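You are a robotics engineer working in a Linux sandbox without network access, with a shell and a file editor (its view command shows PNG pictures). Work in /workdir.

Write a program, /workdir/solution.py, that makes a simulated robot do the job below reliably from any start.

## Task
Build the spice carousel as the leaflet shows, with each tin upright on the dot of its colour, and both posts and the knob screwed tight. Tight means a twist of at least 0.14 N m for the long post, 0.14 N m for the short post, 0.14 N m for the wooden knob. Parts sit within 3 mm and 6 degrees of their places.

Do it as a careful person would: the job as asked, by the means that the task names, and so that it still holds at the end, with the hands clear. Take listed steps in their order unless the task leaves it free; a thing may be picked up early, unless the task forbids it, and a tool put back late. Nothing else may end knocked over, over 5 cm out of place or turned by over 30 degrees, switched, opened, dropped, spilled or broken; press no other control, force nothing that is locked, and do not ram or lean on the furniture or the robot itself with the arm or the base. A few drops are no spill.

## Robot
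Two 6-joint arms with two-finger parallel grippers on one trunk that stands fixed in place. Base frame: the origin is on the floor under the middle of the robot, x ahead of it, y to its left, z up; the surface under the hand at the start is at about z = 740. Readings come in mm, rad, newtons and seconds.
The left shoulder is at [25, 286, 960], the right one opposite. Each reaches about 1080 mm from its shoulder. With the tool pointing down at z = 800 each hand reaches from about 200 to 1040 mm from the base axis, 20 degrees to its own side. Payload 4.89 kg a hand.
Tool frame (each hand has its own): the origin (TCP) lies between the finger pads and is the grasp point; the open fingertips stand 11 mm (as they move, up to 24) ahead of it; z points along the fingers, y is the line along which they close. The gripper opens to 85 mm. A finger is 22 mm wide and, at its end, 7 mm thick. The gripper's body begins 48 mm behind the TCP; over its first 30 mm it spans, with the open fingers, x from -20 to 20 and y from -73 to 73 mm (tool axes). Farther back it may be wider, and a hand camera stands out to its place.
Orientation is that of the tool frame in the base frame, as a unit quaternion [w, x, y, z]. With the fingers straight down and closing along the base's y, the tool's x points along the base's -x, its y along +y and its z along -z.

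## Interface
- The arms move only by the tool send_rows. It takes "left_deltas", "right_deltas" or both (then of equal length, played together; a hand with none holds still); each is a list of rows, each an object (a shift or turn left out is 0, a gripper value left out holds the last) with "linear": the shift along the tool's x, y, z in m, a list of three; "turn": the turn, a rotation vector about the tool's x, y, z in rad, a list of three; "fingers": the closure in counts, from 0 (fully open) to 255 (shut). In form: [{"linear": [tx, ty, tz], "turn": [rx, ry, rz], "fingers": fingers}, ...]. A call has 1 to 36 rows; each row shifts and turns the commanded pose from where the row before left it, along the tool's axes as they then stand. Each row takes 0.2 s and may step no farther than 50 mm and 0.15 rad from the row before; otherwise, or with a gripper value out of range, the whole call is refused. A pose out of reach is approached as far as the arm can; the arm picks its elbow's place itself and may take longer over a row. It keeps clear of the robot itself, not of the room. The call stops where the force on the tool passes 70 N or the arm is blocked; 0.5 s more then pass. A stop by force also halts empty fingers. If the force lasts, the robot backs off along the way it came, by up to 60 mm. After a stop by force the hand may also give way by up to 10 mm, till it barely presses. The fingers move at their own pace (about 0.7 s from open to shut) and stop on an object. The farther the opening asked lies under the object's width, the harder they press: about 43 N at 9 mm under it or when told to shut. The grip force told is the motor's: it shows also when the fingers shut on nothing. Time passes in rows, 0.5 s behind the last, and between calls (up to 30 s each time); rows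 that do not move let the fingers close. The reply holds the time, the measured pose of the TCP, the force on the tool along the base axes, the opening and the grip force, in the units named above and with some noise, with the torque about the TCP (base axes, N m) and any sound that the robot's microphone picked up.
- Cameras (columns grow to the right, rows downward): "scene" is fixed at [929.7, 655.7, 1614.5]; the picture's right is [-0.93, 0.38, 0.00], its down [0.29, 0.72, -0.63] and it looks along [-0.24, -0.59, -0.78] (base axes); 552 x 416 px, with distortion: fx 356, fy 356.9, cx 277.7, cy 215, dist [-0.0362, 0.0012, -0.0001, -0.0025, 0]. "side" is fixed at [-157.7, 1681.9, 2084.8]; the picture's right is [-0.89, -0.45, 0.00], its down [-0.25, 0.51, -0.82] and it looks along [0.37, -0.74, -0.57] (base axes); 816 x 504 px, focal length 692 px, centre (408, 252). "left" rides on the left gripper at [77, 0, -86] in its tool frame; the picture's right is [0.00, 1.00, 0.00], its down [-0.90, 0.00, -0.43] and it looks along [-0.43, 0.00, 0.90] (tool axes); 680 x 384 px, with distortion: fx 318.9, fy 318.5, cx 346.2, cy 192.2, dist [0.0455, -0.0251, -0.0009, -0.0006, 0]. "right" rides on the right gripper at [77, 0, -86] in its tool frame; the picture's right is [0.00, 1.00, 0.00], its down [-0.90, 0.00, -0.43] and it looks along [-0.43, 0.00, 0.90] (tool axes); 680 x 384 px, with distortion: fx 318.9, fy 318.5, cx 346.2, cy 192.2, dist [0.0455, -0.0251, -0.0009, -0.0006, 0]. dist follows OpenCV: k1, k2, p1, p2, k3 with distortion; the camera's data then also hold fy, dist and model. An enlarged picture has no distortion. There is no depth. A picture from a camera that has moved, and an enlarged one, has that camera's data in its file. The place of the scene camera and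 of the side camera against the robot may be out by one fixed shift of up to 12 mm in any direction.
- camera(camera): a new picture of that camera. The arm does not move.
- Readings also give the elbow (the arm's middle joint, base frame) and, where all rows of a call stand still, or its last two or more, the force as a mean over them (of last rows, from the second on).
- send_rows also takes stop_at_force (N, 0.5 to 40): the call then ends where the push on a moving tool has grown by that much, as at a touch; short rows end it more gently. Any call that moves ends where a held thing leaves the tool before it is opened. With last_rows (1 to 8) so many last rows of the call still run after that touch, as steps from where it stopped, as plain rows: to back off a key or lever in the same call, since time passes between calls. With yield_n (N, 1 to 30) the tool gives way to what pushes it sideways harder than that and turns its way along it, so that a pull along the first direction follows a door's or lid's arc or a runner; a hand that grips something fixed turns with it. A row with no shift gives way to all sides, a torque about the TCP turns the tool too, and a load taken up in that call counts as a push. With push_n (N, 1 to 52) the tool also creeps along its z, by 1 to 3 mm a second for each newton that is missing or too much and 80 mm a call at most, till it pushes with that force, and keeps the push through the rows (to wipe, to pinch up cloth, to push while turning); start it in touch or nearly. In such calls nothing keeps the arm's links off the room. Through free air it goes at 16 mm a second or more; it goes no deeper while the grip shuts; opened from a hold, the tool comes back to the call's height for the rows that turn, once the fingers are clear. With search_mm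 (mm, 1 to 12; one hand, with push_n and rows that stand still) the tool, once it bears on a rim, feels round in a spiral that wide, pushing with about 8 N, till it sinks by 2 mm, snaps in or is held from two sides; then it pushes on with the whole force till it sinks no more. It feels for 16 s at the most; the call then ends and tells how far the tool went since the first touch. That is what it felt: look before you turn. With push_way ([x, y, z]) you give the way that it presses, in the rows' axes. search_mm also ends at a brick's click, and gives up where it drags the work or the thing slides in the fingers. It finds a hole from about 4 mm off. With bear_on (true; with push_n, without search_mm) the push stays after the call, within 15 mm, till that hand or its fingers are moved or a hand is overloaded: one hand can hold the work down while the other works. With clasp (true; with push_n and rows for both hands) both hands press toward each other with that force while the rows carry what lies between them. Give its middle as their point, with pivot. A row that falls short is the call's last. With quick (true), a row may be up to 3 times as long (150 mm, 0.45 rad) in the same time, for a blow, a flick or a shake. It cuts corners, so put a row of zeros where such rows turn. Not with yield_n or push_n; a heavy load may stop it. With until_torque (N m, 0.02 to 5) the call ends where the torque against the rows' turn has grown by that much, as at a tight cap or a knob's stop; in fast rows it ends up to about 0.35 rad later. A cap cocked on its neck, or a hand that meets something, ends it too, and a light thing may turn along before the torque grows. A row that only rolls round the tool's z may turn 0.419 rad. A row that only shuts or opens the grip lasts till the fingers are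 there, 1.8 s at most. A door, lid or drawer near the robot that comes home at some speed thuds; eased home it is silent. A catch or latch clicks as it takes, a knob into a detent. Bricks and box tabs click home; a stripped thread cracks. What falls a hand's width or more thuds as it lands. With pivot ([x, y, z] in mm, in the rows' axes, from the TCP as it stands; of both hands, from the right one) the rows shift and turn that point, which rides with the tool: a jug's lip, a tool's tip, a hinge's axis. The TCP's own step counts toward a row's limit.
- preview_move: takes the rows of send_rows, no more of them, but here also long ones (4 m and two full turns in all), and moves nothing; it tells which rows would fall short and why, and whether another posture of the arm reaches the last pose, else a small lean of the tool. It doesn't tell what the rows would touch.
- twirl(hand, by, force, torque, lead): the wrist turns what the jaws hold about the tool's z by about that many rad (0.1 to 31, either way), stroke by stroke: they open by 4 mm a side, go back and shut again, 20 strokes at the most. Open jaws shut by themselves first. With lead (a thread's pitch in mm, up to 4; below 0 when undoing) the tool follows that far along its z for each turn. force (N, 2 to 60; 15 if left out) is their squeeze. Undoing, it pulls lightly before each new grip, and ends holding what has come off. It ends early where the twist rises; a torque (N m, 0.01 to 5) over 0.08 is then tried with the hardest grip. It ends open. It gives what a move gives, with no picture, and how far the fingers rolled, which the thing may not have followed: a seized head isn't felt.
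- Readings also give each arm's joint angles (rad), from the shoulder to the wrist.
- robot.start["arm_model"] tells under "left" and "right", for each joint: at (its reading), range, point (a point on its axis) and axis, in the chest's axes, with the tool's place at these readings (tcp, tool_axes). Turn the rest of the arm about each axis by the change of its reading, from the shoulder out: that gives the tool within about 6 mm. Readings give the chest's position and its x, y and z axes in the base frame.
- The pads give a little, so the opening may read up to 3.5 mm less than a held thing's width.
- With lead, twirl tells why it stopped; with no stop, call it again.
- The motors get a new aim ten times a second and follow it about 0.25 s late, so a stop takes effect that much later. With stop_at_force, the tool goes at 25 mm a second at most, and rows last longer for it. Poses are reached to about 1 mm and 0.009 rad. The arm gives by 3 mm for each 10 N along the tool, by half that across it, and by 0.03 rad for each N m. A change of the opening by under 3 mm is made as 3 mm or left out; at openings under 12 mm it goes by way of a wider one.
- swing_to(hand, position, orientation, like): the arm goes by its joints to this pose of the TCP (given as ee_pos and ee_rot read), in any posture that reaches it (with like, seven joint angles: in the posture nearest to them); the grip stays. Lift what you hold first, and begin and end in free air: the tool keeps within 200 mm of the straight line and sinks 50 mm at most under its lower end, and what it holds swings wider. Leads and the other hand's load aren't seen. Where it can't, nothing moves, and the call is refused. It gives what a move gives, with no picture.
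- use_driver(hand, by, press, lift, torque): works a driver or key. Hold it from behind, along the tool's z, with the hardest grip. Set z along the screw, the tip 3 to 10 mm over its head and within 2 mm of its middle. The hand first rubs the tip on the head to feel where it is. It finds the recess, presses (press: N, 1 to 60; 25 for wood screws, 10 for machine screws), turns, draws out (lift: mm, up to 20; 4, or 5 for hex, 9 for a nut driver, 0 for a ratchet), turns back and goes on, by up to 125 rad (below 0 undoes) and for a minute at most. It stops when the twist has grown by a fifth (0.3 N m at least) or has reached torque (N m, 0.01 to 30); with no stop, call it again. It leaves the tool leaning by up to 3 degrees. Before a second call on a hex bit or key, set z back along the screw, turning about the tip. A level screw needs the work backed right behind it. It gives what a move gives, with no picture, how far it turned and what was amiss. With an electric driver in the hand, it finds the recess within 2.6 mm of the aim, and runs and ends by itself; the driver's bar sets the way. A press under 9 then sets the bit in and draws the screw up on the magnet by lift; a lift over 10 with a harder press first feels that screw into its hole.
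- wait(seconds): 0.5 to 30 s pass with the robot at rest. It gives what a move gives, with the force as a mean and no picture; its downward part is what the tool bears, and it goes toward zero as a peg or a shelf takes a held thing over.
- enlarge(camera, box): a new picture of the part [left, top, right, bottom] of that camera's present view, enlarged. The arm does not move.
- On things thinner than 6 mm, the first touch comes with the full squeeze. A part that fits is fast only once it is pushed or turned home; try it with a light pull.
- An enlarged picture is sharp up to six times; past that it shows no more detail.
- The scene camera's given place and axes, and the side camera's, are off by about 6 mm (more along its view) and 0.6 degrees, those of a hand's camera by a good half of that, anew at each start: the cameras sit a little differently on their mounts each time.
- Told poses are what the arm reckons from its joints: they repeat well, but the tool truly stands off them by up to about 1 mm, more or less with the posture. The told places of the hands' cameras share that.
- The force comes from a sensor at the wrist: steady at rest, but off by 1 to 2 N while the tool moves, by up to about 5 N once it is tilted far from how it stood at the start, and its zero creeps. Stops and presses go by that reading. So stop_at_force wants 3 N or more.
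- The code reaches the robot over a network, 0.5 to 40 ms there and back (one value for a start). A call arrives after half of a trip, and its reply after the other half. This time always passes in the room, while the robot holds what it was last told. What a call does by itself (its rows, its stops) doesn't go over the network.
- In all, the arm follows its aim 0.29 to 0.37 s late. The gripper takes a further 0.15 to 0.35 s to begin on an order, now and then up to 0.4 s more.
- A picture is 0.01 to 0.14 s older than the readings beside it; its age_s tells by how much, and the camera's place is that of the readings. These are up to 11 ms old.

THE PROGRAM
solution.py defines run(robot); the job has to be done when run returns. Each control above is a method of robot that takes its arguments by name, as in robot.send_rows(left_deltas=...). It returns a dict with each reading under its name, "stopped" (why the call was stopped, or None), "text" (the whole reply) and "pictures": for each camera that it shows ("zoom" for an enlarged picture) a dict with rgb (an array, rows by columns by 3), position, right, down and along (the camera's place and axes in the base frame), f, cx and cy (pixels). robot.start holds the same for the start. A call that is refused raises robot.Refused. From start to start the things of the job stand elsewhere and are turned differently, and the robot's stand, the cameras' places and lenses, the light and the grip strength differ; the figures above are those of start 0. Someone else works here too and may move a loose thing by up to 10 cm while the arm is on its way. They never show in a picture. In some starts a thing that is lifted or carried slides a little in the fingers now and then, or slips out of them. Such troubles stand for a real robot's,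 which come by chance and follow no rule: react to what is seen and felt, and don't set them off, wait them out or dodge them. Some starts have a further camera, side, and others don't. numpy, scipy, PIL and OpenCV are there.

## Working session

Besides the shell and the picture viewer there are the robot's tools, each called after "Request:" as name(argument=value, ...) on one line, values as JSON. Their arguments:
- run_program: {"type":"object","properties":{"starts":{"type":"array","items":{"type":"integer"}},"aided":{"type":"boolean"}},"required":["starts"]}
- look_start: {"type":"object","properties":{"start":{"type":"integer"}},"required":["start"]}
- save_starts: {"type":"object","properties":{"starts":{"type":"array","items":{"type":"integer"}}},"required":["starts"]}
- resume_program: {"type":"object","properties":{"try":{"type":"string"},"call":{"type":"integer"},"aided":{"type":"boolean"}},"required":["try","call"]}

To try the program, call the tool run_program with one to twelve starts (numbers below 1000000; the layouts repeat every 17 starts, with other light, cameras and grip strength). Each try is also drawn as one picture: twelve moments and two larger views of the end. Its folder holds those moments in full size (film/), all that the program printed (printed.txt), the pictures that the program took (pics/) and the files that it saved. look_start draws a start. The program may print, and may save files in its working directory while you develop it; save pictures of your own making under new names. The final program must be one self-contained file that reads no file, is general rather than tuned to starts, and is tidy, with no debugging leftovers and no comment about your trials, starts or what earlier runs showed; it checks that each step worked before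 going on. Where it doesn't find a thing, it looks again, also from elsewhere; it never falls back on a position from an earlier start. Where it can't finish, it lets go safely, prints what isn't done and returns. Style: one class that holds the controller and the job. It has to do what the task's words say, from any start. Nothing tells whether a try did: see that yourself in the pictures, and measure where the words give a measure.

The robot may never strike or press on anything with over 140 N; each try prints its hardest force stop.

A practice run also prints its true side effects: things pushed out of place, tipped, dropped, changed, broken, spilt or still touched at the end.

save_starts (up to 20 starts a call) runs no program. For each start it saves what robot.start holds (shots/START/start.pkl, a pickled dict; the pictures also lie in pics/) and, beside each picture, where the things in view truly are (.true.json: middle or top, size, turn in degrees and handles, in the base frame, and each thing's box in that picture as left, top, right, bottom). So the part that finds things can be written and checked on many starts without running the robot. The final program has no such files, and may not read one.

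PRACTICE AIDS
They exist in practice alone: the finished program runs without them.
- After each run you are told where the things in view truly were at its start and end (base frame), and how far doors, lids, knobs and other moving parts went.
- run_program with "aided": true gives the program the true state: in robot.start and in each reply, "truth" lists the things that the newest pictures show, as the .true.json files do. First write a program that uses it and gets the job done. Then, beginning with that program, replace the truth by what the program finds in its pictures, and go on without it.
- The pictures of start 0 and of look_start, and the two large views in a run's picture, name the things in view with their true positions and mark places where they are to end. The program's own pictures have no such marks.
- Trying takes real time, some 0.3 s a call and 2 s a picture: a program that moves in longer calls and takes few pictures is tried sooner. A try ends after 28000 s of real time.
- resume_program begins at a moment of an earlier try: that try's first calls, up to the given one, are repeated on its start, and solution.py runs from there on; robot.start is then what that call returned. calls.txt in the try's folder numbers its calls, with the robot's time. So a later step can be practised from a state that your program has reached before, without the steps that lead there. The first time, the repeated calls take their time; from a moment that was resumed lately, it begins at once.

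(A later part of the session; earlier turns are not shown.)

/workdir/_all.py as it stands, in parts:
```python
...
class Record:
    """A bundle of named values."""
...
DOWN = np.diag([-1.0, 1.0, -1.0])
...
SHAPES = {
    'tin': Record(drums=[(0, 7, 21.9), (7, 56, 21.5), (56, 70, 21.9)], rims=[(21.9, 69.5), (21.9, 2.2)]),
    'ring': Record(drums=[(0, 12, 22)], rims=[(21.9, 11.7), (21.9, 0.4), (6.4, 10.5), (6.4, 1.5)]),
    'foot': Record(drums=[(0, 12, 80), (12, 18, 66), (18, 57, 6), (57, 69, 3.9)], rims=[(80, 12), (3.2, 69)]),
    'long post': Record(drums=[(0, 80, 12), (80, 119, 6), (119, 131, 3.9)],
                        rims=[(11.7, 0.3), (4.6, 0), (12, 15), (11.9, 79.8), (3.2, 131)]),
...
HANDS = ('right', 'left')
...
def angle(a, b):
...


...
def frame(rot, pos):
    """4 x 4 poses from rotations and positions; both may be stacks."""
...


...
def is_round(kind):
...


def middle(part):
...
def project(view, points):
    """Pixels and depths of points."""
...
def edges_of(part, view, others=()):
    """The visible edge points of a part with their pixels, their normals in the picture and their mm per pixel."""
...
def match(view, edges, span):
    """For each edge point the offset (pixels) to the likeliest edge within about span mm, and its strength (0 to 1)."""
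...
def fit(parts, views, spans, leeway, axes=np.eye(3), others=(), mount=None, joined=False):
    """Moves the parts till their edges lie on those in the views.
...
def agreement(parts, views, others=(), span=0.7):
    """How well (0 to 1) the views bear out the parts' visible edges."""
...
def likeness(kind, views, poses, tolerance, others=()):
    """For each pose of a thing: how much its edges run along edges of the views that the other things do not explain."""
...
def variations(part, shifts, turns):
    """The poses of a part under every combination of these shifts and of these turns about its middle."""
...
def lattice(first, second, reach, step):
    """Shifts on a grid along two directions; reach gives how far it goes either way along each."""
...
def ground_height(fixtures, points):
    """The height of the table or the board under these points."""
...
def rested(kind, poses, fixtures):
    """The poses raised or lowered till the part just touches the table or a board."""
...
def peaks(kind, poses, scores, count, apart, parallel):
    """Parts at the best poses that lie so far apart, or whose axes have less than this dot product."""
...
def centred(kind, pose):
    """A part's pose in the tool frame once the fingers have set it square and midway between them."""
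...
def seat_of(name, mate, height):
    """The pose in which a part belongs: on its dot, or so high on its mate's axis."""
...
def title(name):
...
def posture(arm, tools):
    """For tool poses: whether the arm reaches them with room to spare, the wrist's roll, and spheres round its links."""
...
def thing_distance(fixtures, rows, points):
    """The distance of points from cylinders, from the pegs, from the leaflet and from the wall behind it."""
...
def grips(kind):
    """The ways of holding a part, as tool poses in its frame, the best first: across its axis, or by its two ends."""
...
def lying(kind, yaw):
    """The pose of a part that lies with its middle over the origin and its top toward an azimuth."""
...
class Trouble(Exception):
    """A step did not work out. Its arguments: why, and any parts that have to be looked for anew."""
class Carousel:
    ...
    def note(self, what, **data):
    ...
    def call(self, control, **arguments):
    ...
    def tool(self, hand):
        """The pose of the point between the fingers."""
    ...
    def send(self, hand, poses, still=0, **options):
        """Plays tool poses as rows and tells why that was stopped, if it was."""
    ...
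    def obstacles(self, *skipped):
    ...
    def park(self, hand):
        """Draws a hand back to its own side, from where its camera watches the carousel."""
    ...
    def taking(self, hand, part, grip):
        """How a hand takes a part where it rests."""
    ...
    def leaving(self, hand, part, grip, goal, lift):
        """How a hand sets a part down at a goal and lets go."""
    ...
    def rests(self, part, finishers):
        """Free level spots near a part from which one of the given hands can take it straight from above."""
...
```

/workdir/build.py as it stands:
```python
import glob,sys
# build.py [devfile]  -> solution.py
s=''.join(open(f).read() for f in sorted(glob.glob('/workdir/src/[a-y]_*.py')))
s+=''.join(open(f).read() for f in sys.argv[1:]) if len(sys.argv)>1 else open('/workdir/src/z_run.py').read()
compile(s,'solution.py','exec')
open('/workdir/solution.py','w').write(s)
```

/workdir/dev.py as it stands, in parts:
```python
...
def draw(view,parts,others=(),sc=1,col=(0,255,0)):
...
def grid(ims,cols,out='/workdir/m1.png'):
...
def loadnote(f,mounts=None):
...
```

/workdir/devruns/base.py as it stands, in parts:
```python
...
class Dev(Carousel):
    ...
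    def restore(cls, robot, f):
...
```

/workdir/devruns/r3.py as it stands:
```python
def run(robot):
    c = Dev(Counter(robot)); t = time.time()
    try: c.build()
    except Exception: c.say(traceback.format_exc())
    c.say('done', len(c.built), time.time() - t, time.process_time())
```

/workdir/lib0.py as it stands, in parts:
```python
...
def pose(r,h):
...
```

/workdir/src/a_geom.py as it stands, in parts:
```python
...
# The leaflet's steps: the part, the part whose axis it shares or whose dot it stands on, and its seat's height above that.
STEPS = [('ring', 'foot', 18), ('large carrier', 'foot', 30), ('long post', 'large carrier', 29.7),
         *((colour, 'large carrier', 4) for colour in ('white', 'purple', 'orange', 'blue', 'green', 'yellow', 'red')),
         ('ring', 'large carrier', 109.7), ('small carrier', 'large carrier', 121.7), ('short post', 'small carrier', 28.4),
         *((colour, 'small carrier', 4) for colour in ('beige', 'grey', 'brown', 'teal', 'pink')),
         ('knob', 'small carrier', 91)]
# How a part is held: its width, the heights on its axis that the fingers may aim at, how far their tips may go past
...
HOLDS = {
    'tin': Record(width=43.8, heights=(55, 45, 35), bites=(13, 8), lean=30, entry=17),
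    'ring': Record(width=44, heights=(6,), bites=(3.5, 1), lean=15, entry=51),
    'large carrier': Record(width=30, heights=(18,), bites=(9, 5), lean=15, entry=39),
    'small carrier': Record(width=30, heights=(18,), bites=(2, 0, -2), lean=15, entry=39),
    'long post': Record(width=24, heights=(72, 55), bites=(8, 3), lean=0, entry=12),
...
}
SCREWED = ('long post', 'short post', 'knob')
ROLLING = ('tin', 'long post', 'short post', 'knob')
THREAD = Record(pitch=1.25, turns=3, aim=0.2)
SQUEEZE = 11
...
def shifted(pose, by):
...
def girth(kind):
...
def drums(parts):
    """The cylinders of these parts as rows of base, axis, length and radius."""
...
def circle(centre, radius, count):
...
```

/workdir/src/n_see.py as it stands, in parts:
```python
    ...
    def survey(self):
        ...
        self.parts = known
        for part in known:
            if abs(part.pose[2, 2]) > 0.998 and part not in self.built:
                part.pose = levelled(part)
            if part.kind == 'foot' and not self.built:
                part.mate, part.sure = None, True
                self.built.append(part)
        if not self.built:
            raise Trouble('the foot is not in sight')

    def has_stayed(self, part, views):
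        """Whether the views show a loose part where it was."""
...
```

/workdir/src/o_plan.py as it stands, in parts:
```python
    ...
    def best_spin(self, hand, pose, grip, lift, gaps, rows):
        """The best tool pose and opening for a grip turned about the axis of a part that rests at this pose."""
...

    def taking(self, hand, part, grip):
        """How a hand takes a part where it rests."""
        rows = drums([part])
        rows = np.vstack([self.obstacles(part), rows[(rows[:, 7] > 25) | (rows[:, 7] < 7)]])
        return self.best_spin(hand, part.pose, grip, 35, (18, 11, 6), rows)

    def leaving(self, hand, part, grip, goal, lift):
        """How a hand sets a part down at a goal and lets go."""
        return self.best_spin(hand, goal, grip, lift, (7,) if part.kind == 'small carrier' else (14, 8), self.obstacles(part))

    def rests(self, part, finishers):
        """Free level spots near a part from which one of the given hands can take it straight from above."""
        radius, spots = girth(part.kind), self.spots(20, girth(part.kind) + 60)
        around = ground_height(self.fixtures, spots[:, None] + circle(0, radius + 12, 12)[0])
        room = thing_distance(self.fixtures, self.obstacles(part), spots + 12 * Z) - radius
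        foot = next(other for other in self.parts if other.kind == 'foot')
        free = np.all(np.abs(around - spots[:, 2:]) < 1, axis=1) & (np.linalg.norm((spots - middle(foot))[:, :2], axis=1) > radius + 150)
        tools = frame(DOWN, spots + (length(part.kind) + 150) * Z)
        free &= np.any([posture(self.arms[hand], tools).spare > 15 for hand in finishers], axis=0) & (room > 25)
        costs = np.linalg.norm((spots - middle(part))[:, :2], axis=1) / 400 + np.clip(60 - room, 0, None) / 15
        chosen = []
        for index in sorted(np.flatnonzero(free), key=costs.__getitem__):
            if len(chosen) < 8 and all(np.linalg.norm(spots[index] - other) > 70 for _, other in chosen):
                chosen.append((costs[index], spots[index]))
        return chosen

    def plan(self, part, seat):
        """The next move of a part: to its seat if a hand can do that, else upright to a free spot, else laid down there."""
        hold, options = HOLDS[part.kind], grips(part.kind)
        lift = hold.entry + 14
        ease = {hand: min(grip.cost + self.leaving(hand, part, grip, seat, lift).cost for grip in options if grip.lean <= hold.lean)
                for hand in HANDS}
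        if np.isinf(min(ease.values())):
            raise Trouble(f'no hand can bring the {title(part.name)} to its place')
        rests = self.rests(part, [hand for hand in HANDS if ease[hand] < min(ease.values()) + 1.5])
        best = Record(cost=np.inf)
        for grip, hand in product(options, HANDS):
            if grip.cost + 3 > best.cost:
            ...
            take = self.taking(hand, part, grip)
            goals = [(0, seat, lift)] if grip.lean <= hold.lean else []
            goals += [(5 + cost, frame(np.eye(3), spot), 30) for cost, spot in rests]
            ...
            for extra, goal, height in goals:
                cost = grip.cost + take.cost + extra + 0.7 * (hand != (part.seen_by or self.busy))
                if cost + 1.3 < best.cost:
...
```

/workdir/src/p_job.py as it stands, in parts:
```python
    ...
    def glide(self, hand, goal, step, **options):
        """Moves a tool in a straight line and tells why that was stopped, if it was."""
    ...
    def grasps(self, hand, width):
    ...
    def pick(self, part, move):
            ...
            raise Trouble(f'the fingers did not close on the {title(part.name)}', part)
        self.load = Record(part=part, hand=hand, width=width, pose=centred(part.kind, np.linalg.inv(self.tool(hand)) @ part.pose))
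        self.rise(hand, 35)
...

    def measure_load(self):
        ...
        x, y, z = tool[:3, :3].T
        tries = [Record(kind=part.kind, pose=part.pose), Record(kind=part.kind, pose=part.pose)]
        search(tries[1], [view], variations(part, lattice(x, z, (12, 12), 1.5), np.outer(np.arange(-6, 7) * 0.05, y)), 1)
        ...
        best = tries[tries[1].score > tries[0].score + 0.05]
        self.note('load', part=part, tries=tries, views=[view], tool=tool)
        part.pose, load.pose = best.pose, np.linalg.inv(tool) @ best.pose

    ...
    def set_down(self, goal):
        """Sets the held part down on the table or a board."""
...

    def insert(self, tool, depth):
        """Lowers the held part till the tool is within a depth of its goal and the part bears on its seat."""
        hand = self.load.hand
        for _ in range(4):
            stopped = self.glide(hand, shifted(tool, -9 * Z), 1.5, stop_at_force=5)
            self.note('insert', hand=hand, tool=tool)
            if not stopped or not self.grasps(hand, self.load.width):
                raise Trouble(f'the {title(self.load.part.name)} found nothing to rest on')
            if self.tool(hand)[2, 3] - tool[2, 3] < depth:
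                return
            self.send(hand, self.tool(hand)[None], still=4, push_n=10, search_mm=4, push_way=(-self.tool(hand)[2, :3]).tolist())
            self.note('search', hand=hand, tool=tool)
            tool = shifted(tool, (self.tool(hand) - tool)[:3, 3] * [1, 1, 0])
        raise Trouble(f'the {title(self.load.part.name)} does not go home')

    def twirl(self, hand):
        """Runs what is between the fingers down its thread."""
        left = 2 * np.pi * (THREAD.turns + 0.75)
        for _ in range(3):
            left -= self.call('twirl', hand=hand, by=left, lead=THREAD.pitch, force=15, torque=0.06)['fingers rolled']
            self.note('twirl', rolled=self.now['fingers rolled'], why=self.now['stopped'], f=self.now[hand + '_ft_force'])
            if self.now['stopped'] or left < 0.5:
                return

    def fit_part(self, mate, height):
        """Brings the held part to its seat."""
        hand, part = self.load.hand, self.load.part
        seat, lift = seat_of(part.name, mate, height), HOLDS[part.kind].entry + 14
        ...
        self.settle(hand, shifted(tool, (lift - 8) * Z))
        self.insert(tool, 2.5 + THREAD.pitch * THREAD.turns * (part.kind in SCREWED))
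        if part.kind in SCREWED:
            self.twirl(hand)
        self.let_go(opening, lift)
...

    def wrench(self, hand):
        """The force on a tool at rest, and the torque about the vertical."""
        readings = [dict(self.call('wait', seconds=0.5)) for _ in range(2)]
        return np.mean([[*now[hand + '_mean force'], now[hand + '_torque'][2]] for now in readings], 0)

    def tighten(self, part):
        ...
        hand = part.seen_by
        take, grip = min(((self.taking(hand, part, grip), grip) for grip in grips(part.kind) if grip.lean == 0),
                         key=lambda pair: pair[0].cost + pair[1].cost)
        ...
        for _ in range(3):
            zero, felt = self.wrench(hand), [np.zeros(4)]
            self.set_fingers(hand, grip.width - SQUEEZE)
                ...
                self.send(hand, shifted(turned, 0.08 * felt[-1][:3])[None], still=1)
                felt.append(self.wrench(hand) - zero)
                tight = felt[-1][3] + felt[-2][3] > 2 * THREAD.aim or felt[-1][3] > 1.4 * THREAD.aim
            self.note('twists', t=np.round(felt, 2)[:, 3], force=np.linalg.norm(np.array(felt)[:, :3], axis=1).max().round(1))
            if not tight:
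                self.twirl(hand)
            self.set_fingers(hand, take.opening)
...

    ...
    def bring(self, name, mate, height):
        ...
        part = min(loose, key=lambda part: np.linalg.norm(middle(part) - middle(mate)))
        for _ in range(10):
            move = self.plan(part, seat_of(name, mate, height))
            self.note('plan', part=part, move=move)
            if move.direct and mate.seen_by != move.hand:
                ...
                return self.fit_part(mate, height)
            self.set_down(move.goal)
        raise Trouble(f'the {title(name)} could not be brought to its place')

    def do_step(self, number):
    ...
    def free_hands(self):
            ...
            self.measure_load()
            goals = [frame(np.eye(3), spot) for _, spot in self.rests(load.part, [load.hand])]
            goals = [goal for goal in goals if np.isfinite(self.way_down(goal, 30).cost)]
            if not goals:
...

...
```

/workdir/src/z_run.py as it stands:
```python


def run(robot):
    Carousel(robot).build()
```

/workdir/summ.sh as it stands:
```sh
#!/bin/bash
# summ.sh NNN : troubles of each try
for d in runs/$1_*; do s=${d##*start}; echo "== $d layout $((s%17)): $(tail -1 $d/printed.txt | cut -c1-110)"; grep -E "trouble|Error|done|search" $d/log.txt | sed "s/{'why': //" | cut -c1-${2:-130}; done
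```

View /workdir/m1.png

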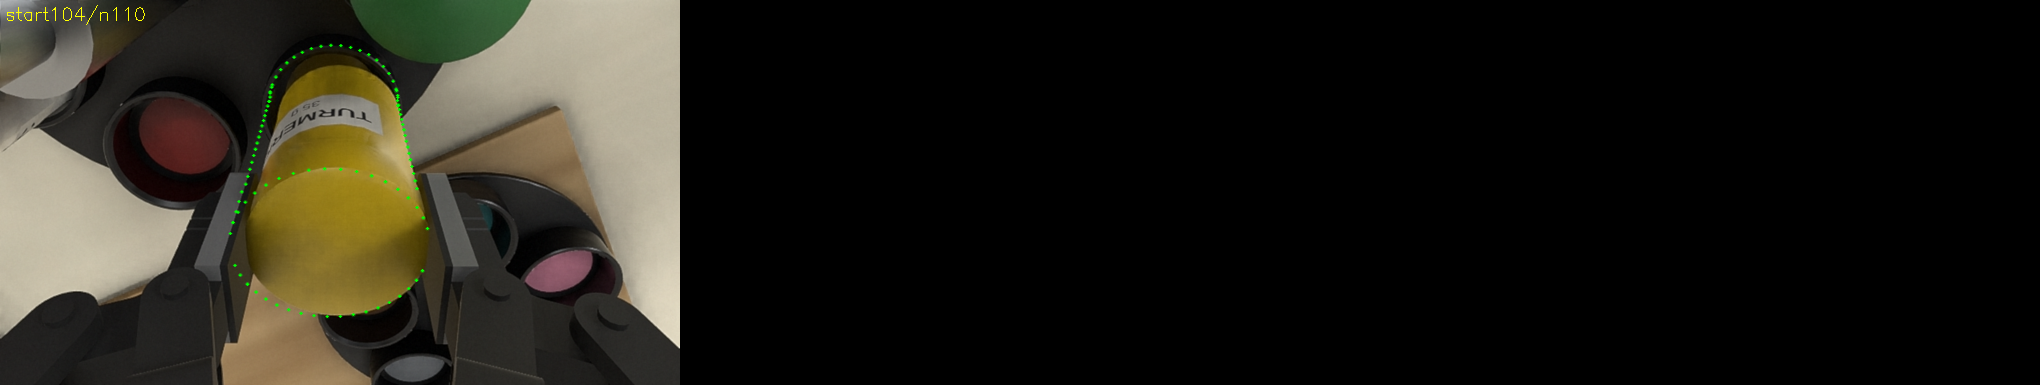

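```bash
cd /workdir && grep -E "closed" runs/021_start104/log.txt | cut -d' ' -f4-9 | tr '\n' ';'; echo; grep -E "trouble" runs/021_start104/log.txt | cut -c1-400; sed -n '820,828p' runs/021_start104/calls.txt; for s in 100 102 104; do grep -E "twirl|twists|verify (knob|long|short)| lid |label" runs/021_start$s/log.txt | cut -c1-190; echo; done
```

```text
closed w 43.9 grip 20 F;closed w 29.9 grip 20 F;closed w 23.9 grip 20 F;closed w 23.9 grip 21 F;closed w 43.9 grip 20 F;closed w 43.9 grip 21 F;closed w 43.7 grip 20 F;closed w 43.9 grip 21 F;closed w 44.4 grip 21 F;closed w 43.7 grip 21 F;closed w 44.4 grip 21 F;closed w 43.7 grip 20 F;closed w 29.9 grip 20 F;closed w 23.7 grip 21 F;closed w 23.7 grip 19 F;closed w 23.7 grip 20 F;closed w 44.4 grip 20 F;closed w 44.4 grip 20 F;closed w 43.9 grip 21 F;closed w 44.4 grip 21 F;closed w 43.9 grip 21 F;closed w 43.9 grip 21 F;closed w 43.9 grip 21 F;closed w 37.5 grip 21 F;closed w 37.5 grip 21 F;
[532 1264s] trouble {'why': 'the short post has been moved'}
[826 1983s] trouble {'why': 'the right hand was stopped on its way: stopped in row 7 (right hand): the held thing left the tool; the commanded pose is now the measured one'}
[887 2124s] trouble {'why': 'the right hand was stopped on its way: stopped in row 9 (right hand): the held thing left the tool; the commanded pose is now the measured one'}
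820 1972.9 s send_rows
821 1974.1 s send_rows
822 1975.3 s send_rows
823 1976.5 s send_rows
824 1978.1 s send_rows
825 1981.1 s send_rows
826 1983.1 s send_rows
827 1987.5 s send_rows
828 1990.7 s send_rows
[229 581s] twirl {'rolled': 18.326, 'why': None, 'f': [0.6, 0.0, 0.1]}
[230 602s] twirl {'rolled': 0.017, 'why': 'the twist at the wrist rose to the torque asked for', 'f': [0.0, 0.1, 0.8]}
[237 616s]  verify long post moved [-0.9  0.2  1.4] 0.3deg off seat [ 0.22 -0.18 -0.22] tilt 0.3 score 0.63
[277 668s] twists {'t': array([0.  , 0.1 , 0.1 , 0.07, 0.14, 0.14, 0.15, 0.17, 0.19, 0.21, 0.2 ]), 'force': np.float64(3.3)}
[287 697s] lid {'name': 'white', 'side': np.float64(0.0)}
[313 770s]  label 1.0
[313 770s] lid {'name': 'white', 'side': np.float64(1.0)}
[649 1592s] twirl {'rolled': 18.326, 'why': None, 'f': [0.1, -1.0, 0.9]}
[650 1613s] twirl {'rolled': 0.017, 'why': 'the twist at the wrist rose to the torque asked for', 'f': [0.7, -0.4, 1.3]}
[657 1627s]  verify short post moved [-0.7 -0.   1.4] 0.4deg off seat [-0.18 -0.19 -0.55] tilt 0.4 score 0.68
[724 1705s] twists {'t': array([0.  , 0.04, 0.06, 0.08, 0.11, 0.12, 0.12, 0.16, 0.18, 0.16, 0.19, 0.15, 0.19, 0.18, 0.2 , 0.18, 0.17, 0.18, 0.19, 0.28]), 'force': np.float64(2.3)}
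[734 1731s] lid {'name': 'beige', 'side': np.float64(0.0)}
[761 1806s]  label 1.0
[761 1806s] lid {'name': 'beige', 'side': np.float64(1.0)}
[824 1948s] lid {'name': 'brown', 'side': np.float64(-1.0)}

[143 402s] twirl {'rolled': 18.326, 'why': None, 'f': [0.9, 0.7, -0.2]}
[144 423s] twirl {'rolled': 0.157, 'why': 'the twist at the wrist rose to the torque asked for', 'f': [0.6, 0.1, 0.7]}
[151 437s]  verify long post moved [-0.4 -0.1 -0.4] 0.1deg off seat [-0.36 -0.38 -0.53] tilt 0.1 score 0.61
[207 506s] twists {'t': array([0.  , 0.07, 0.08, 0.1 , 0.1 , 0.12, 0.13, 0.14, 0.15, 0.18, 0.16, 0.2 , 0.2 , 0.16, 0.2 , 0.22]), 'force': np.float64(2.2)}
[594 1460s] twirl {'rolled': 18.326, 'why': None, 'f': [1.6, 1.4, -0.6]}
[595 1481s] twirl {'rolled': 0.017, 'why': 'the twist at the wrist rose to the torque asked for', 'f': [1.0, 1.3, 0.3]}
[602 1495s]  verify short post moved [-0.5 -1.2  1.1] 0.3deg off seat [-0.09  0.49 -0.64] tilt 0.3 score 0.61
[642 1544s] twists {'t': array([0.  , 0.09, 0.12, 0.12, 0.14, 0.16, 0.16, 0.16, 0.18, 0.21, 0.2 ]), 'force': np.float64(1.3)}
[824 1986s] twirl {'rolled': 15.184, 'why': None, 'f': [0.0, 0.0, -0.4]}
[825 2030s] twirl {'rolled': 8.378, 'why': None, 'f': [1.3, 0.9, -0.4]}
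[832 2044s]  verify knob moved [0.7 1.5 0.7] 0.7deg off seat [ 0.34  0.02 -0.66] tilt 0.7 score 0.63
[917 2142s] twists {'t': array([0.  , 0.02, 0.02, 0.01, 0.01, 0.02, 0.02, 0.02, 0.02, 0.03, 0.02, 0.  , 0.02, 0.02, 0.04, 0.03, 0.04, 0.04, 0.04, 0.02, 0.02, 0.01, 0.02, 0.03, 0.02, 0.01]), 
[918 2210s] twirl {'rolled': 12.689, 'why': 'the twist at the wrist rose to the torque asked for', 'f': [1.1, 0.8, -0.6]}
[959 2254s] twists {'t': array([0.  , 0.11, 0.12, 0.14, 0.16, 0.16, 0.19, 0.2 , 0.19, 0.2 , 0.18, 0.21, 0.2 ]), 'force': np.float64(2.3)}

[159 414s] twirl {'rolled': 15.359, 'why': None, 'f': [-0.5, -0.1, 0.0]}
[160 448s] twirl {'rolled': 3.002, 'why': 'the twist at the wrist rose to the torque asked for', 'f': [-0.1, 0.2, 0.4]}
[167 462s]  verify long post moved [-1.7 -0.5 -0.3] 0.2deg off seat [-0.23  0.53 -0.47] tilt 0.2 score 0.66
[222 528s] twists {'t': array([0.  , 0.09, 0.03, 0.1 , 0.12, 0.14, 0.08, 0.12, 0.15, 0.17, 0.15, 0.17, 0.18, 0.18, 0.18, 0.22]), 'force': np.float64(0.9)}
[236 567s] lid {'name': 'white', 'side': np.float64(0.0)}
[648 1636s] twirl {'rolled': 17.61, 'why': 'the twist at the wrist rose to the torque asked for', 'f': [-0.7, -0.2, -0.9]}
[655 1650s]  verify short post moved [1.5 4.6 1.2] 0.5deg off seat [-0.09  0.76 -0.71] tilt 0.5 score 0.66
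[703 1704s] twists {'t': array([0.  , 0.08, 0.11, 0.12, 0.16, 0.16, 0.16, 0.16, 0.18, 0.18, 0.2 , 0.2 , 0.17, 0.24]), 'force': np.float64(0.6)}
[1042 2542s] twirl {'rolled': 15.184, 'why': None, 'f': [-0.8, -0.6, -0.8]}
[1043 2585s] twirl {'rolled': 8.378, 'why': None, 'f': [-0.7, -1.4, -1.1]}
[1050 2598s]  verify knob moved [1.3 3.6 1.2] 0.1deg off seat [ 0.08 -0.05 -1.21] tilt 0.1 score 0.60
[1135 2690s] twists {'t': array([0.  , 0.04, 0.04, 0.08, 0.05, 0.02, 0.  , 0.04, 0.02, 0.07, 0.06, 0.06, 0.04, 0.05, 0.04, 0.05, 0.06, 0.04, 0.04, 0.04, 0.04, 0.06, 0.02, 0.04, 0.05, 0.06]),
[1136 2755s] twirl {'rolled': 12.689, 'why': 'the twist at the wrist rose to the torque asked for', 'f': [-0.6, -1.3, -0.8]}
[1153 2774s] twists {'t': array([0.  , 0.17, 0.19, 0.18, 0.22]), 'force': np.float64(0.8)}
```

```bash
cd /workdir && export OMP_NUM_THREADS=1 OPENBLAS_NUM_THREADS=1 && grep -v -E "saved|found" runs/021_start104/log.txt | awk -F'[][ ]' '($2>=225 && $2<=285)' | cut -c1-130 | grep -v -E "hover|closed"; grep -B3 "15.184" runs/021_start10[24]/log.txt | cut -c1-140; cat > t16.py <<'E'
from dev import *
d=loadnote('runs/021_start104/n110_load.pkl'); v=d.views[0]; T=d.tool[:3,:3]
ims=[draw(v,[d.part]),draw(v,[d.tries[0]])]
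print(agreement([d.part],[v],(),.5),v.noise)
for spans in ((1,.7,.5),(2,1.5,1,.7,.5)):
    t=Record(kind='tin',pose=d.part.pose)
    for s in spans:
        fit([t],[v],(s,),(2,.4,2,.004,.05,.004),T); print(s,(middle(t)-middle(d.part))@T,agreement([t],[v],(),.5))
grid(ims,2)
E
python t16.py
```

```text
[230 554s]  mate large carrier [1.26 0.25 0.49] yaw -0.1 score 0.73 at [755.79 118.48 770.67]
[236 567s]  inspect white [-0.4  0.3  0.4] 0.2deg score 0.65 at [ 750.44 -394.59  762.97] az 0.046
[236 567s] lid {'name': 'white', 'side': np.float64(0.0)}
[236 567s] plan white right (-15, 55, 13) direct cost 6.0 open 62 room 27.1
[248 603s]  load [-0.   0.5 -2.1] 2.2deg s0.66 | [-0.   0.5 -2.2] 2.2deg s0.65 |
[249 603s]  mate large carrier [-0.46  0.05 -0.2 ] yaw 0.1 score 0.75 at [755.32 118.54 770.46]
[254 614s]  insert [ 0.64  0.28 -0.81] F [-0.4, -1.0, 0.7] T [0.14, 0.0, 0.03] w 43.9 stopped in row 21 (right hand): the force on
[261 632s]  mate large carrier [-0.21  0.64  0.2 ] yaw -0.3 score 0.72 at [755.12 119.17 770.66]
[261 632s]  verify white moved [-0.2  0.   0.1] 0.6deg off seat [ 0.71  0.95 -0.6 ] tilt 0.6 score 0.68
[261 632s] plan purple right (0, 55, 13) direct cost 3.1 open 62 room 19.9
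[267 642s]  inspect purple [ 1.1 -0.  -0.1] 0.2deg score 0.73 at [ 855.13 -143.64  784.31] az 1.000
[267 642s] plan purple right (0, 55, 13) direct cost 3.1 open 62 room 19.5
[278 666s]  load [ 0.4  0.3 -0.4] 0.2deg s0.78 | [ 0.4  0.3 -0.4] 0.2deg s0.78 |
[279 666s]  mate large carrier [-0.13  0.02 -0.23] yaw -0.1 score 0.66 at [754.98 119.19 770.43]
[284 676s]  insert [-0.01 -0.03 -1.21] F [0.5, -0.1, 0.5] T [0.06, 0.07, -0.01] w 43.9 stopped in row 21 (right hand): the force o
runs/021_start102/log.txt-[817 1916s]  load [ 0.3  0.  -0.3] 0.0deg s0.50 | [ 0.3  0.  -0.3] 0.0deg s0.50 |
runs/021_start102/log.txt-[818 1916s]  mate small carrier [-0.27 -0.35  0.29] yaw -0.0 score 0.65 at [688.82   5.48 892.2 ]
runs/021_start102/log.txt-[823 1925s]  insert [0.23 0.08 3.89] F [0.7, 0.5, -0.1] T [-0.11, 0.08, 0.03] w 37.0 stopped in row 12 (right hand
runs/021_start102/log.txt:[824 1986s] twirl {'rolled': 15.184, 'why': None, 'f': [0.0, 0.0, -0.4]}
--
runs/021_start104/log.txt-[1035 2473s]  load [ 1.2 -0.1 -0.9] 0.7deg s0.57 | [ 1.2 -0.1 -0.9] 0.7deg s0.57 |
runs/021_start104/log.txt-[1036 2473s]  mate small carrier [-0.84  0.14  0.76] yaw 0.1 score 0.61 at [753.51 119.13 892.45]
runs/021_start104/log.txt-[1041 2482s]  insert [-0.17 -0.29  3.27] F [-0.8, -0.7, 0.1] T [0.08, -0.12, 0.05] w 37.5 stopped in row 15 (left 
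runs/021_start104/log.txt:[1042 2542s] twirl {'rolled': 15.184, 'why': None, 'f': [-0.8, -0.6, -0.8]}
0.15770657346579628 0.9843610525131226
1 [-0.26  0.44 -0.61] 0.265144815554305
0.7 [-0.39  0.54 -0.59] 0.2657313427473728
0.5 [-0.32  0.64 -0.47] 0.27973584683553004
2 [ 2.61  1.4  -2.64] 0.4118806622067093
1.5 [ 3.32  1.55 -3.46] 0.43688121871202173
1 [ 3.51  1.58 -3.67] 0.4470803860306239
0.7 [ 3.56  1.58 -3.69] 0.45409457071028075
0.5 [ 3.59  1.58 -3.64] 0.45509180121676823
```

View /workdir/m1.png

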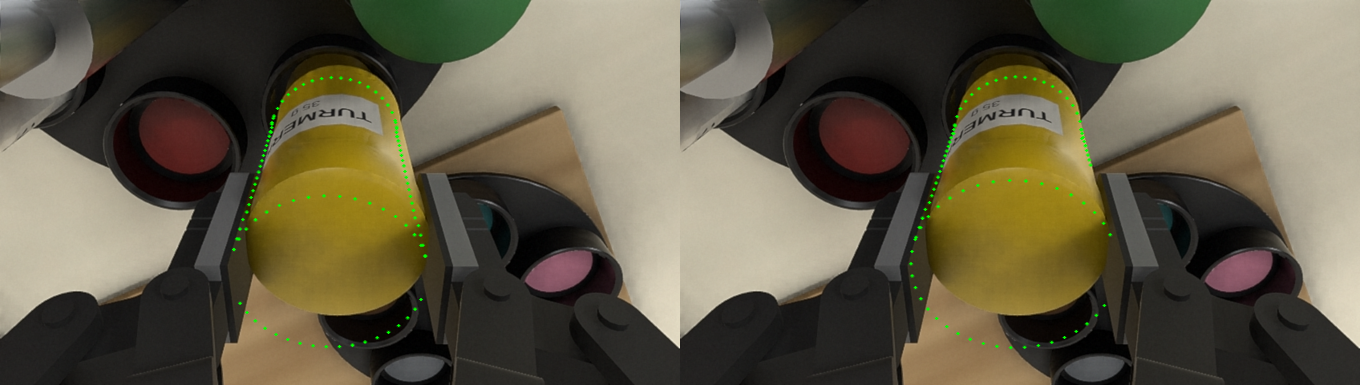

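```bash
cd /workdir && export OMP_NUM_THREADS=1 OPENBLAS_NUM_THREADS=1 && cat > t16.py <<'E'
from dev import *
import time
ims=[]
for f in sorted(glob.glob('runs/021_*/n*_load.pkl')):
    d=loadnote(f); v=d.views[0]; T=d.tool[:3,:3]; part=d.part; x,y,z=T.T; t0=time.time()
    poses = variations(part, lattice(x, z, (14, 18), 1.5), np.outer(np.arange(-5, 6) * 0.05, y))
    tries=[Record(kind=part.kind,pose=part.pose)]+peaks(part.kind,poses,likeness(part.kind,[v],poses,1),8,3,0.995)
    for a in tries:
        fit([a],[v],(2,1.5,1,.7,.5),(2,.6,2,.004,.05,.004 if is_round(part.kind) else .05),T); a.score=agreement([a],[v],(),.5)
    b=max(tries,key=lambda a:a.score+.05*(a is tries[0]))
    o=(middle(b)-middle(part))@T; tl=np.degrees(angle(b.pose[:3,2],part.pose[:3,2]))
    if b is not tries[0] or abs(o).max()>2 or tl>2 or b.score<.55:
        print(f[9:22],part.name,o,'%.1f s%.2f'%(tl,b.score),'prior' if b is tries[0] else 'prior s%.2f'%tries[0].score,'%.1fs'%(time.time()-t0))
        ims.append(cv2.resize(draw(v,[b]),None,fx=.7,fy=.7,interpolation=cv2.INTER_AREA))
grid(ims[:12],4)
E
python t16.py
```

```text
start100/n136 blue [ 0.7   2.24 -0.61] 0.2 s0.71 prior 0.1s
start100/n146 green [ 2.15 -0.25 -0.43] 0.3 s0.78 prior 0.1s
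start100/n166 red [ 2.02 -0.22 -1.16] 0.1 s0.80 prior 0.1s
start100/n233 beige [ 3.3  -0.05 -0.43] 0.3 s0.74 prior 0.1s
start100/n256 brown [ 2.77 -0.3  -1.29] 1.1 s0.69 prior 0.1s
start100/n286 knob [-0.41  0.06 -0.14] 1.4 s0.54 prior 0.1s
start100/n300 knob [-0.87 -0.07  1.21] 0.7 s0.54 prior 0.1s
start100/n314 knob [-0.8   0.36  0.29] 0.5 s0.52 prior 0.1s
start100/n338 knob [-0.44  0.42  0.1 ] 0.5 s0.53 prior 0.1s
start100/n345 knob [-0.52  0.47  0.48] 0.3 s0.54 prior 0.1s
start100/n352 knob [-0.62  0.49  0.02] 0.2 s0.55 prior 0.1s
start100/n359 knob [-0.59 -0.04  1.  ] 0.3 s0.54 prior 0.1s
start100/n376 knob [-0.78 -0.01  0.46] 0.7 s0.55 prior 0.1s
start100/n383 knob [-0.27  0.64  0.6 ] 0.6 s0.52 prior 0.1s
start102/n037 long post [-0.29  0.2   0.17] 0.4 s0.54 prior 0.1s
start102/n237 knob [ 0.34  0.05 -0.32] 0.1 s0.51 prior 0.1s
start103/n015 ring [ 0.81  0.17 -0.97] 2.0 s0.78 prior 0.1s
start104/n057 white [-0.02  0.48 -2.19] 2.2 s0.65 prior 0.1s
start104/n110 yellow [1.91 1.7  7.66] 0.2 s0.79 prior s0.43 0.1s
start104/n273 teal [0.97 0.13 2.21] 0.1 s0.74 prior 0.1s
```

```bash
cd /workdir && export OMP_NUM_THREADS=1 OPENBLAS_NUM_THREADS=1 && cat > t17.py <<'E'
from dev import *
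import sys
exec(open('devruns/base.py').read())
class R: 
    start={}; Refused=Exception
c=Dev.restore(R,'runs/021_start100/state_18.pkl')
knob=[p for p in c.parts if p.name=='knob'][0]; mate=[p for p in c.built if p.name=='small carrier'][0]
seat=seat_of('knob',mate,87.8); print(knob.pose[:3,3],seat[:3,3])
for pos in (knob.pose[:3,3],[826.7,17,749]):
    knob.pose=frame(np.eye(3),pos)
    for h in HANDS:
        for g in grips('knob')[:3]:
            t=c.taking(h,knob,g); l=c.leaving(h,knob,g,seat,26); print(h,g.name,'%.1f take %.1f leave %.1f'%(g.cost,t.cost,l.cost),posture(c.arms[h],frame(DOWN,np.array(pos)+60*Z)).spare)
print(c.rests(knob,['left']))
E
python t17.py
```

```text
[935.76 -52.84 748.88] [814.1  212.32 979.14]
right (0, 24, 8) 0.0 take inf leave inf -37.05522032378519
right (0, 24, 4) 0.5 take inf leave inf -37.05522032378519
right (15, 24, 8) 0.5 take 2.7 leave inf -37.05522032378519
left (0, 24, 8) 0.0 take inf leave 1.4 -82.72457655342862
left (0, 24, 4) 0.5 take inf leave 1.4 -82.72457655342862
left (15, 24, 8) 0.5 take inf leave 1.7 -82.72457655342862
right (0, 24, 8) 0.0 take 1.2 leave inf 30.34815513779563
right (0, 24, 4) 0.5 take 1.2 leave inf 30.34815513779563
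right (15, 24, 8) 0.5 take 1.5 leave inf 30.34815513779563
left (0, 24, 8) 0.0 take inf leave 1.4 46.922661282569265
left (0, 24, 4) 0.5 take inf leave 1.4 46.922661282569265
left (15, 24, 8) 0.5 take 2.3 leave 1.7 46.922661282569265
[(np.float64(9.224530960671666e-05), array([826.7 ,  17.04, 749.01])), (np.float64(0.18020654383631965), array([786.7 , -42.96, 749.01])), (np.float64(0.2000095918908723), array([746.7 ,  17.04, 749.01])), (np.float64(0.3353777374552276), array([706.7 , -42.96, 749.01])), (np.float64(0.36048410280297466), array([ 746.7 , -102.96,  749.01])), (np.float64(0.4472631934003004), array([666.7 ,  97.04, 740.01])), (np.float64(0.5000095792653252), array([626.7 ,  17.04, 740.01])), (np.float64(0.5384913001841), array([626.7 , -62.96, 740.01]))]
```

```bash
cd /workdir && export OMP_NUM_THREADS=1 OPENBLAS_NUM_THREADS=1 && cat > t18.py <<'E'
from dev import *
ds=[loadnote(f) for f in sorted(glob.glob('runs/021_*/n0[012]*_mate.pkl'))]
ds=[d for d in ds if d.part.kind=='foot' and len(d.views)==2]
base=list(SHAPES['foot'].rims)
for r,z in ((80,0),(80,1),(80,2),(79,0),(80,3),(78,0),(81,0)):
    SHAPES['foot'].rims=[(r,z)]; o=[]
    for d in ds:
        for v in d.views:
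            p=Record(kind='foot',pose=d.part.pose); e=edges_of(p,v,[q for q in d.parts if q.kind!='foot']); k=np.abs((e.points-p.pose[:3,3])[:,2]-z)<.1
            off,st=match(v,e,1.5); out=np.sign(np.sum(e.normals*(e.pixels-project(v,p.pose[:3,3])[0]),1))
            o+=list((off*e.scale*out)[k&(st>.4)])
    print(r,z,len(o),np.percentile(o,(25,50,75)))
E
python t18.py
```

```text
80 0 389 [-1.16 -0.71 -0.05]
80 1 395 [-1.09 -0.65 -0.04]
80 2 398 [-1.01 -0.6  -0.  ]Traceback (most recent call last):
  File "/workdir/t18.py", line 12, in <module>
    print(r,z,len(o),np.percentile(o,(25,50,75)))
                     ~~~~~~~~~~~~~^^^^^^^^^^^^^^
    return _quantile_unchecked(
        a, q, axis, out, overwrite_input, method, keepdims, weights)
    return _ureduce(a,
                    func=_quantile_ureduce_func,
    ...<5 lines>...
                    overwrite_input=overwrite_input,
                    method=method)
    r = func(a, **kwargs)
    result = _quantile(arr,
                       quantiles=q,
    ...<2 lines>...
                       out=out,
                       weights=wgt)
    slices_having_nans = np.isnan(arr[-1, ...])
                                  ~~~^^^^^^^^^
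IndexError: index -1 is out of bounds for axis 0 with size 0
```

```bash
cd /workdir && python - <<'E'
def sub(f,a,b,n=1):
    s=open(f).read(); assert s.count(a)>=1,(f,a); open(f,'w').write(s.replace(a,b) if n==0 else s.replace(a,b,n))
g='src/a_geom.py'
sub(g,"('long post', 'large carrier', 29.7)","('long post', 'large carrier', 29.4)")
sub(g,"'small carrier', 28.4)","'small carrier', 27.8)");sub(g,"'small carrier', 91)]","'small carrier', 87.5)]")
sub(g,"SCREWED = ('long post', 'short post', 'knob')","# The screwed parts and the turns that take them home.\nSCREWED = {'long post': 3, 'short post': 3, 'knob': 6}")
sub(g,"pitch=1.25, turns=3, aim=0.2","pitch=1.25, aim=0.2, least=0.165")
sub('src/n_see.py',"            raise Trouble('the foot is not in sight')\n","            raise Trouble('the foot is not in sight')\n        self.park(HANDS[0])\n")
o='src/o_plan.py'
s=open(o).read()
a=s.index("    def taking(");b=s.index("    def leaving(")
s=s[:a]+'''    def taking(self, hand, part, grip, pose):
        """How a hand takes a part that rests at this pose."""
        rows = drums([Record(kind=part.kind, pose=pose)])
        rows = np.vstack([self.obstacles(part), rows[(rows[:, 7] > 25) | (rows[:, 7] < 7)]])
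        return self.best_spin(hand, pose, grip, 35, (18, 11, 6), rows)

'''+s[b:]
a=s.index("    def rests(")
s=s[:a]+'''    def rests(self, part):
        """Upright poses of a part on free level spots, well apart, each with a cost for its distance and its narrowness."""
        radius, spots = girth(part.kind), self.spots(20, girth(part.kind) + 60)
        around = ground_height(self.fixtures, spots[:, None] + circle(0, radius + 12, 12)[0])
        room = thing_distance(self.fixtures, self.obstacles(part), spots + 12 * Z) - radius
        free = np.all(np.abs(around - spots[:, 2:]) < 1, axis=1) & (room > 25)
        free &= np.linalg.norm((spots - middle(self.built[0]))[:, :2], axis=1) > radius + 150
        costs = np.linalg.norm((spots - middle(part))[:, :2], axis=1) / 400 + np.clip(60 - room, 0, None) / 15
        chosen = []
        for index in sorted(np.flatnonzero(free), key=costs.__getitem__):
            if all(np.linalg.norm(spots[index] - pose[:3, 3]) > 70 for _, pose in chosen):
                chosen.append((costs[index], frame(np.eye(3), spots[index])))
        return chosen[:40]

    def stopovers(self, part, seat, lift):
        """The best few free spots from which a part can go on to its seat, each with the cost of that."""
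        ways = [(grip.cost + self.leaving(hand, part, grip, seat, lift).cost, hand, grip)
                for hand, grip in product(HANDS, grips(part.kind)) if grip.lean <= HOLDS[part.kind].lean]
        ways = [min((way for way in ways if way[1] == hand), key=lambda way: way[0]) for hand in HANDS]
        ways = [way for way in ways if np.isfinite(way[0])]
        if not ways:
            raise Trouble(f'no hand can bring the {title(part.name)} to its place')
        stops = [(cost + min(onward + self.taking(hand, part, grip, pose).cost for onward, hand, grip in ways), pose)
                 for cost, pose in self.rests(part)]
        return sorted((stop for stop in stops if np.isfinite(stop[0])), key=lambda stop: stop[0])[:10]

    def plan(self, part, seat, moves):
        """The next move of a part after so many: to its seat, else upright to a free spot, else laid down there."""
        hold, best = HOLDS[part.kind], Record(cost=np.inf)
        stops = self.stopovers(part, seat, hold.entry + 14)
        fit_to_seat = part.pose[2, 2] > 0.8 or part.name not in self.unread
        for grip, hand in product(grips(part.kind), HANDS):
            if grip.cost + 3 > best.cost:
                break
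            take = self.taking(hand, part, grip, part.pose)
            goals = [(-2 * moves, seat, hold.entry + 14)] if grip.lean <= hold.lean and fit_to_seat else []
            goals += [(2.5 + cost, pose, 30) for cost, pose in stops]
            for (cost, pose), aside in product(stops[:4] if grip.lean > 30 else (), (0, -0.8, 0.8)):
                toward = self.arms[hand].base - pose[:3, 3]
                pose = shifted(lying(part.kind, np.arctan2(toward[1], toward[0]) + aside), pose[:3, 3])
                goals.append((11.5 + cost + abs(aside), rested(part.kind, pose[None], self.fixtures)[0], 30))
            for extra, goal, height in goals:
                cost = grip.cost + take.cost + extra + 2 * moves + 0.7 * (hand != (part.seen_by or self.busy))
                if cost + 1.3 < best.cost:
                    cost += self.leaving(hand, part, grip, goal, height).cost
                    if cost < best.cost:
                        best = Record(cost=cost, hand=hand, take=take, goal=goal, direct=goal is seat, grip=grip)
        if np.isinf(best.cost):
            raise Trouble(f'no hand can take the {title(part.name)} where it is')
        return best
'''
s=s.replace("goals = [(-2 * moves, seat,","goals = [(0, seat,").replace("(2.5 + cost, pose, 30)","(2.5 + 2 * moves + cost, pose, 30)").replace("(11.5 + cost + abs(aside)","(11.5 + 4 * moves + cost + abs(aside)").replace("extra + 2 * moves + 0.7","extra + 0.7")
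open(o,'w').write(s)
p='src/p_job.py'
sub(p,"self.taking(hand, part, grip), grip)","self.taking(hand, part, grip, part.pose), grip)")
sub(p,"        self.load = Record(part=part, hand=hand, width=width, pose=centred(part.kind, np.linalg.inv(self.tool(hand)) @ part.pose))",
"        held = centred(part.kind, np.linalg.inv(self.tool(hand)) @ part.pose)\n        self.load = Record(part=part, hand=hand, width=width, pose=held, origin=part.pose)")
s=open(p).read()
a=s.index("        tries = [Record(kind=part.kind, pose=part.pose), Record(");b=s.index("        self.note('load'")
s=s[:a]+'''        slid = variations(part, lattice(x, z, (14, 18), 1.5), np.outer(np.arange(-5, 6) * 0.05, y))
        tries = [Record(kind=part.kind, pose=part.pose)] + peaks(part.kind, slid, likeness(part.kind, [view], slid, 1), 8, 3, 0.995)
        for attempt in tries:
            fit([attempt], [view], (2, 1.5, 1, 0.7, 0.5), (2, 0.6, 2, 0.004, 0.05, 0.004 if is_round(part.kind) else 0.05), tool[:3, :3])
            attempt.score = agreement([attempt], [view], (), 0.5)
        best = max(tries, key=lambda attempt: attempt.score + 0.05 * (attempt is tries[0]))
'''+s[b:].replace("tries=tries,","tries=[tries[0], best],",1)
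a=s.index("    def insert(");b=s.index("    def fit_part(")
s=s[:a]+'''    def insert(self, tool, depth):
        """Lowers the held part till the tool is within a depth of its goal and the part bears; if it sticks, it feels round."""
        hand, name, above, force = self.load.hand, title(self.load.part.name), np.inf, 5
        for _ in range(9):
            stopped = self.glide(hand, shifted(tool, -9 * Z), 1.5, stop_at_force=force)
            self.note('insert', hand=hand, tool=tool)
            if not stopped or not self.grasps(hand, self.load.width):
                raise Trouble(f'the {name} found nothing to rest on')
            before, above, force = above, self.tool(hand)[2, 3] - tool[2, 3], 8
            if above < depth:
                return
            if above > before - 1.5:
                self.send(hand, self.tool(hand)[None], still=4, push_n=10, search_mm=4, push_way=(-self.tool(hand)[2, :3]).tolist())
                self.note('search', hand=hand, tool=tool)
                tool, above, force = shifted(tool, (self.tool(hand) - tool)[:3, 3] * [1, 1, 0]), np.inf, 5
        raise Trouble(f'the {name} does not go home')

    def twirl(self, hand, kind):
        """Runs what is between the fingers down its thread."""
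        left = 2 * np.pi * (SCREWED[kind] + 0.75)
        for _ in range(5):
            left -= self.call('twirl', hand=hand, by=left, lead=THREAD.pitch, force=15, torque=0.06)['fingers rolled']
            self.note('twirl', rolled=self.now['fingers rolled'], why=self.now['stopped'], f=self.now[hand + '_ft_force'])
            if self.now['stopped'] or left < 0.5:
                return

'''+s[b:]
s=s.replace("THREAD.pitch * THREAD.turns * (part.kind in SCREWED))","THREAD.pitch * SCREWED.get(part.kind, 0))").replace("self.twirl(hand)","self.twirl(hand, part.kind)")
s=s.replace('''    def wrench(self, hand):
        """The force on a tool at rest, and the torque about the vertical."""
        readings = [dict(self.call('wait', seconds=0.5)) for _ in range(2)]''','''    def wrench(self, hand, count):
        """The force on a tool at rest and the torque about the vertical, as the mean of so many readings."""
        readings = [dict(self.call('wait', seconds=0.5)) for _ in range(count)]''')
s=s.replace("zero, felt = self.wrench(hand), [","zero, felt = self.wrench(hand, 5), [").replace("self.wrench(hand) - zero","self.wrench(hand, 2) - zero")
s=s.replace("            if not tight:\n","            tight = tight or np.mean(felt[-6:], 0)[3] > THREAD.least\n            if not tight:\n")
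s=s.replace('''        for _ in range(10):
            move = self.plan(part, seat_of(name, mate, height))
''','''        moves = 0
        for _ in range(14):
            move = self.plan(part, seat_of(name, mate, height), moves)
''').replace("            self.set_down(move.goal)\n","            self.set_down(move.goal)\n            moves += 1\n")
s=s.replace('''            goals = [frame(np.eye(3), spot) for _, spot in self.rests(load.part, [load.hand])]
''','''            goals = [pose for _, pose in self.rests(load.part)[:12]] + [load.origin]
''')
open(p,'w').write(s)
E
export OMP_NUM_THREADS=1 OPENBLAS_NUM_THREADS=1; cat t8.py
```

```text
from dev import *
import sys,time
START=pickle.load(open('shots/0/start.pkl','rb'))
def ctrl(f):
    F=pickle.load(open(f+'/found.pkl','rb'))
    c=Carousel(Record(start=START)); c.fixtures=[Record(**vars(p)) for p in F['fixtures']]; c.parts=[Record(**vars(p)) for p in F['parts']]
    for p in c.parts:
        p.name=p.name.split()[0] if p.kind=='tin' else p.kind; p.seen_by=None
        if abs(p.pose[2,2])>.998: p.pose=levelled(p)
    return c
def one(f):
    s=int(f.split('start')[1].split('/')[0])%17; c=ctrl(f); t=time.time(); out='%d:'%s
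    foot=[p for p in c.parts if p.kind=='foot'][0]; c.built=[foot]
    for name,mate,h in STEPS:
        m=[p for p in c.built if p.kind==mate][0]; p=[p for p in c.parts if p.name==name and p not in c.built][0]
        seat=m.pose@frame(np.eye(3),pockets(mate)[SHAPES[mate].colours.index(name)] if name in TINTS else h*Z); 
        for k in range(3):
            try: pl=c.plan(p,seat)
            except Trouble as e: out+=' [%s]'%str(e)[:50]; break
            if pl.cost>7 or not pl.direct and (pl.grip.lean or pl.cost>10): out+=' %s(%s%s %.0f r%.0f)'%(name[:7],pl.hand[0],pl.grip.name,pl.cost,pl.take.room)
            p.pose=pl.goal
            if pl.direct: break
        p.pose=seat; c.built.append(p)
    return out.replace(', ',',')+' t %.0f'%(time.time()-t)
if __name__=='__main__':
    from multiprocessing import Pool
    cv2.setNumThreads(1)
    for o in Pool(2).imap(one,sys.argv[1:]): print(o,flush=True)
```

```bash
cd /workdir && export OMP_NUM_THREADS=1 OPENBLAS_NUM_THREADS=1 && sed -i 's/pl=c.plan(p,seat)/pl=c.plan(p,seat,k)/; s/for k in range(3):/for k in range(4):/; s/if pl.cost>7 or not pl.direct and (pl.grip.lean or pl.cost>10)/if pl.cost>7 and pl.direct or k>0 and not pl.direct or pl.cost>15/' t8.py && time python t8.py $(ls -d runs/009_* runs/010_*)
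```

```text
2: small c(l(0,18,-2) 11 r2) short p(r('ends',4) 27 r4) short p(r(60,35,3) 16 r12) t 71
4: small c(l(0,18,-2) 11 r2) short p(r(-60,35,6) 20 r2) grey(r(60,45,13) 16 r4) t 63
0: small c(l(0,18,-2) 11 r2) t 46
1: small c(l(0,18,-2) 11 r2) t 49
5: small c(l(0,18,-2) 11 r2) pink(r(-15,55,13) 9 r19) t 51
6: small c(l(0,18,-2) 11 r2) t 57
7: small c(l(0,18,-2) 11 r2) pink(r(-15,55,13) 9 r21) knob(r(-72,24,8) 21 r33) knob(r(15,24,8) 12 r21) t 58
10: small c(l(0,18,-2) 11 r2) t 58
12: small c(l(0,18,-2) 11 r2) pink(r(-15,55,13) 9 r17) t 53
13: small c(l(0,18,-2) 11 r2) short p(r(-90,35,3) 21 r19) short p(r(60,35,3) 16 r12) t 56
14: red(r(72,35,13) 15 r9) small c(l(0,18,-2) 11 r2) t 70
15: small c(l(0,18,-2) 11 r2) short p(r(120,35,3) 23 r11) short p(r(60,35,10) 14 r20) beige(r(72,45,8) 17 r15) t 80
16: small c(l(0,18,-2) 11 r2) short p(r(-45,45,0) 18 r4) t 77
real	6m58.882s
user	13m4.553s
sys	0m0.231s
```

```bash
cd /workdir
python build.py devruns/base.py devruns/r3.py && grep -n "THREAD.turns\|move.lift\|lid_lead" solution.py; wc -l solution.py
```

```text
1723 solution.py
```

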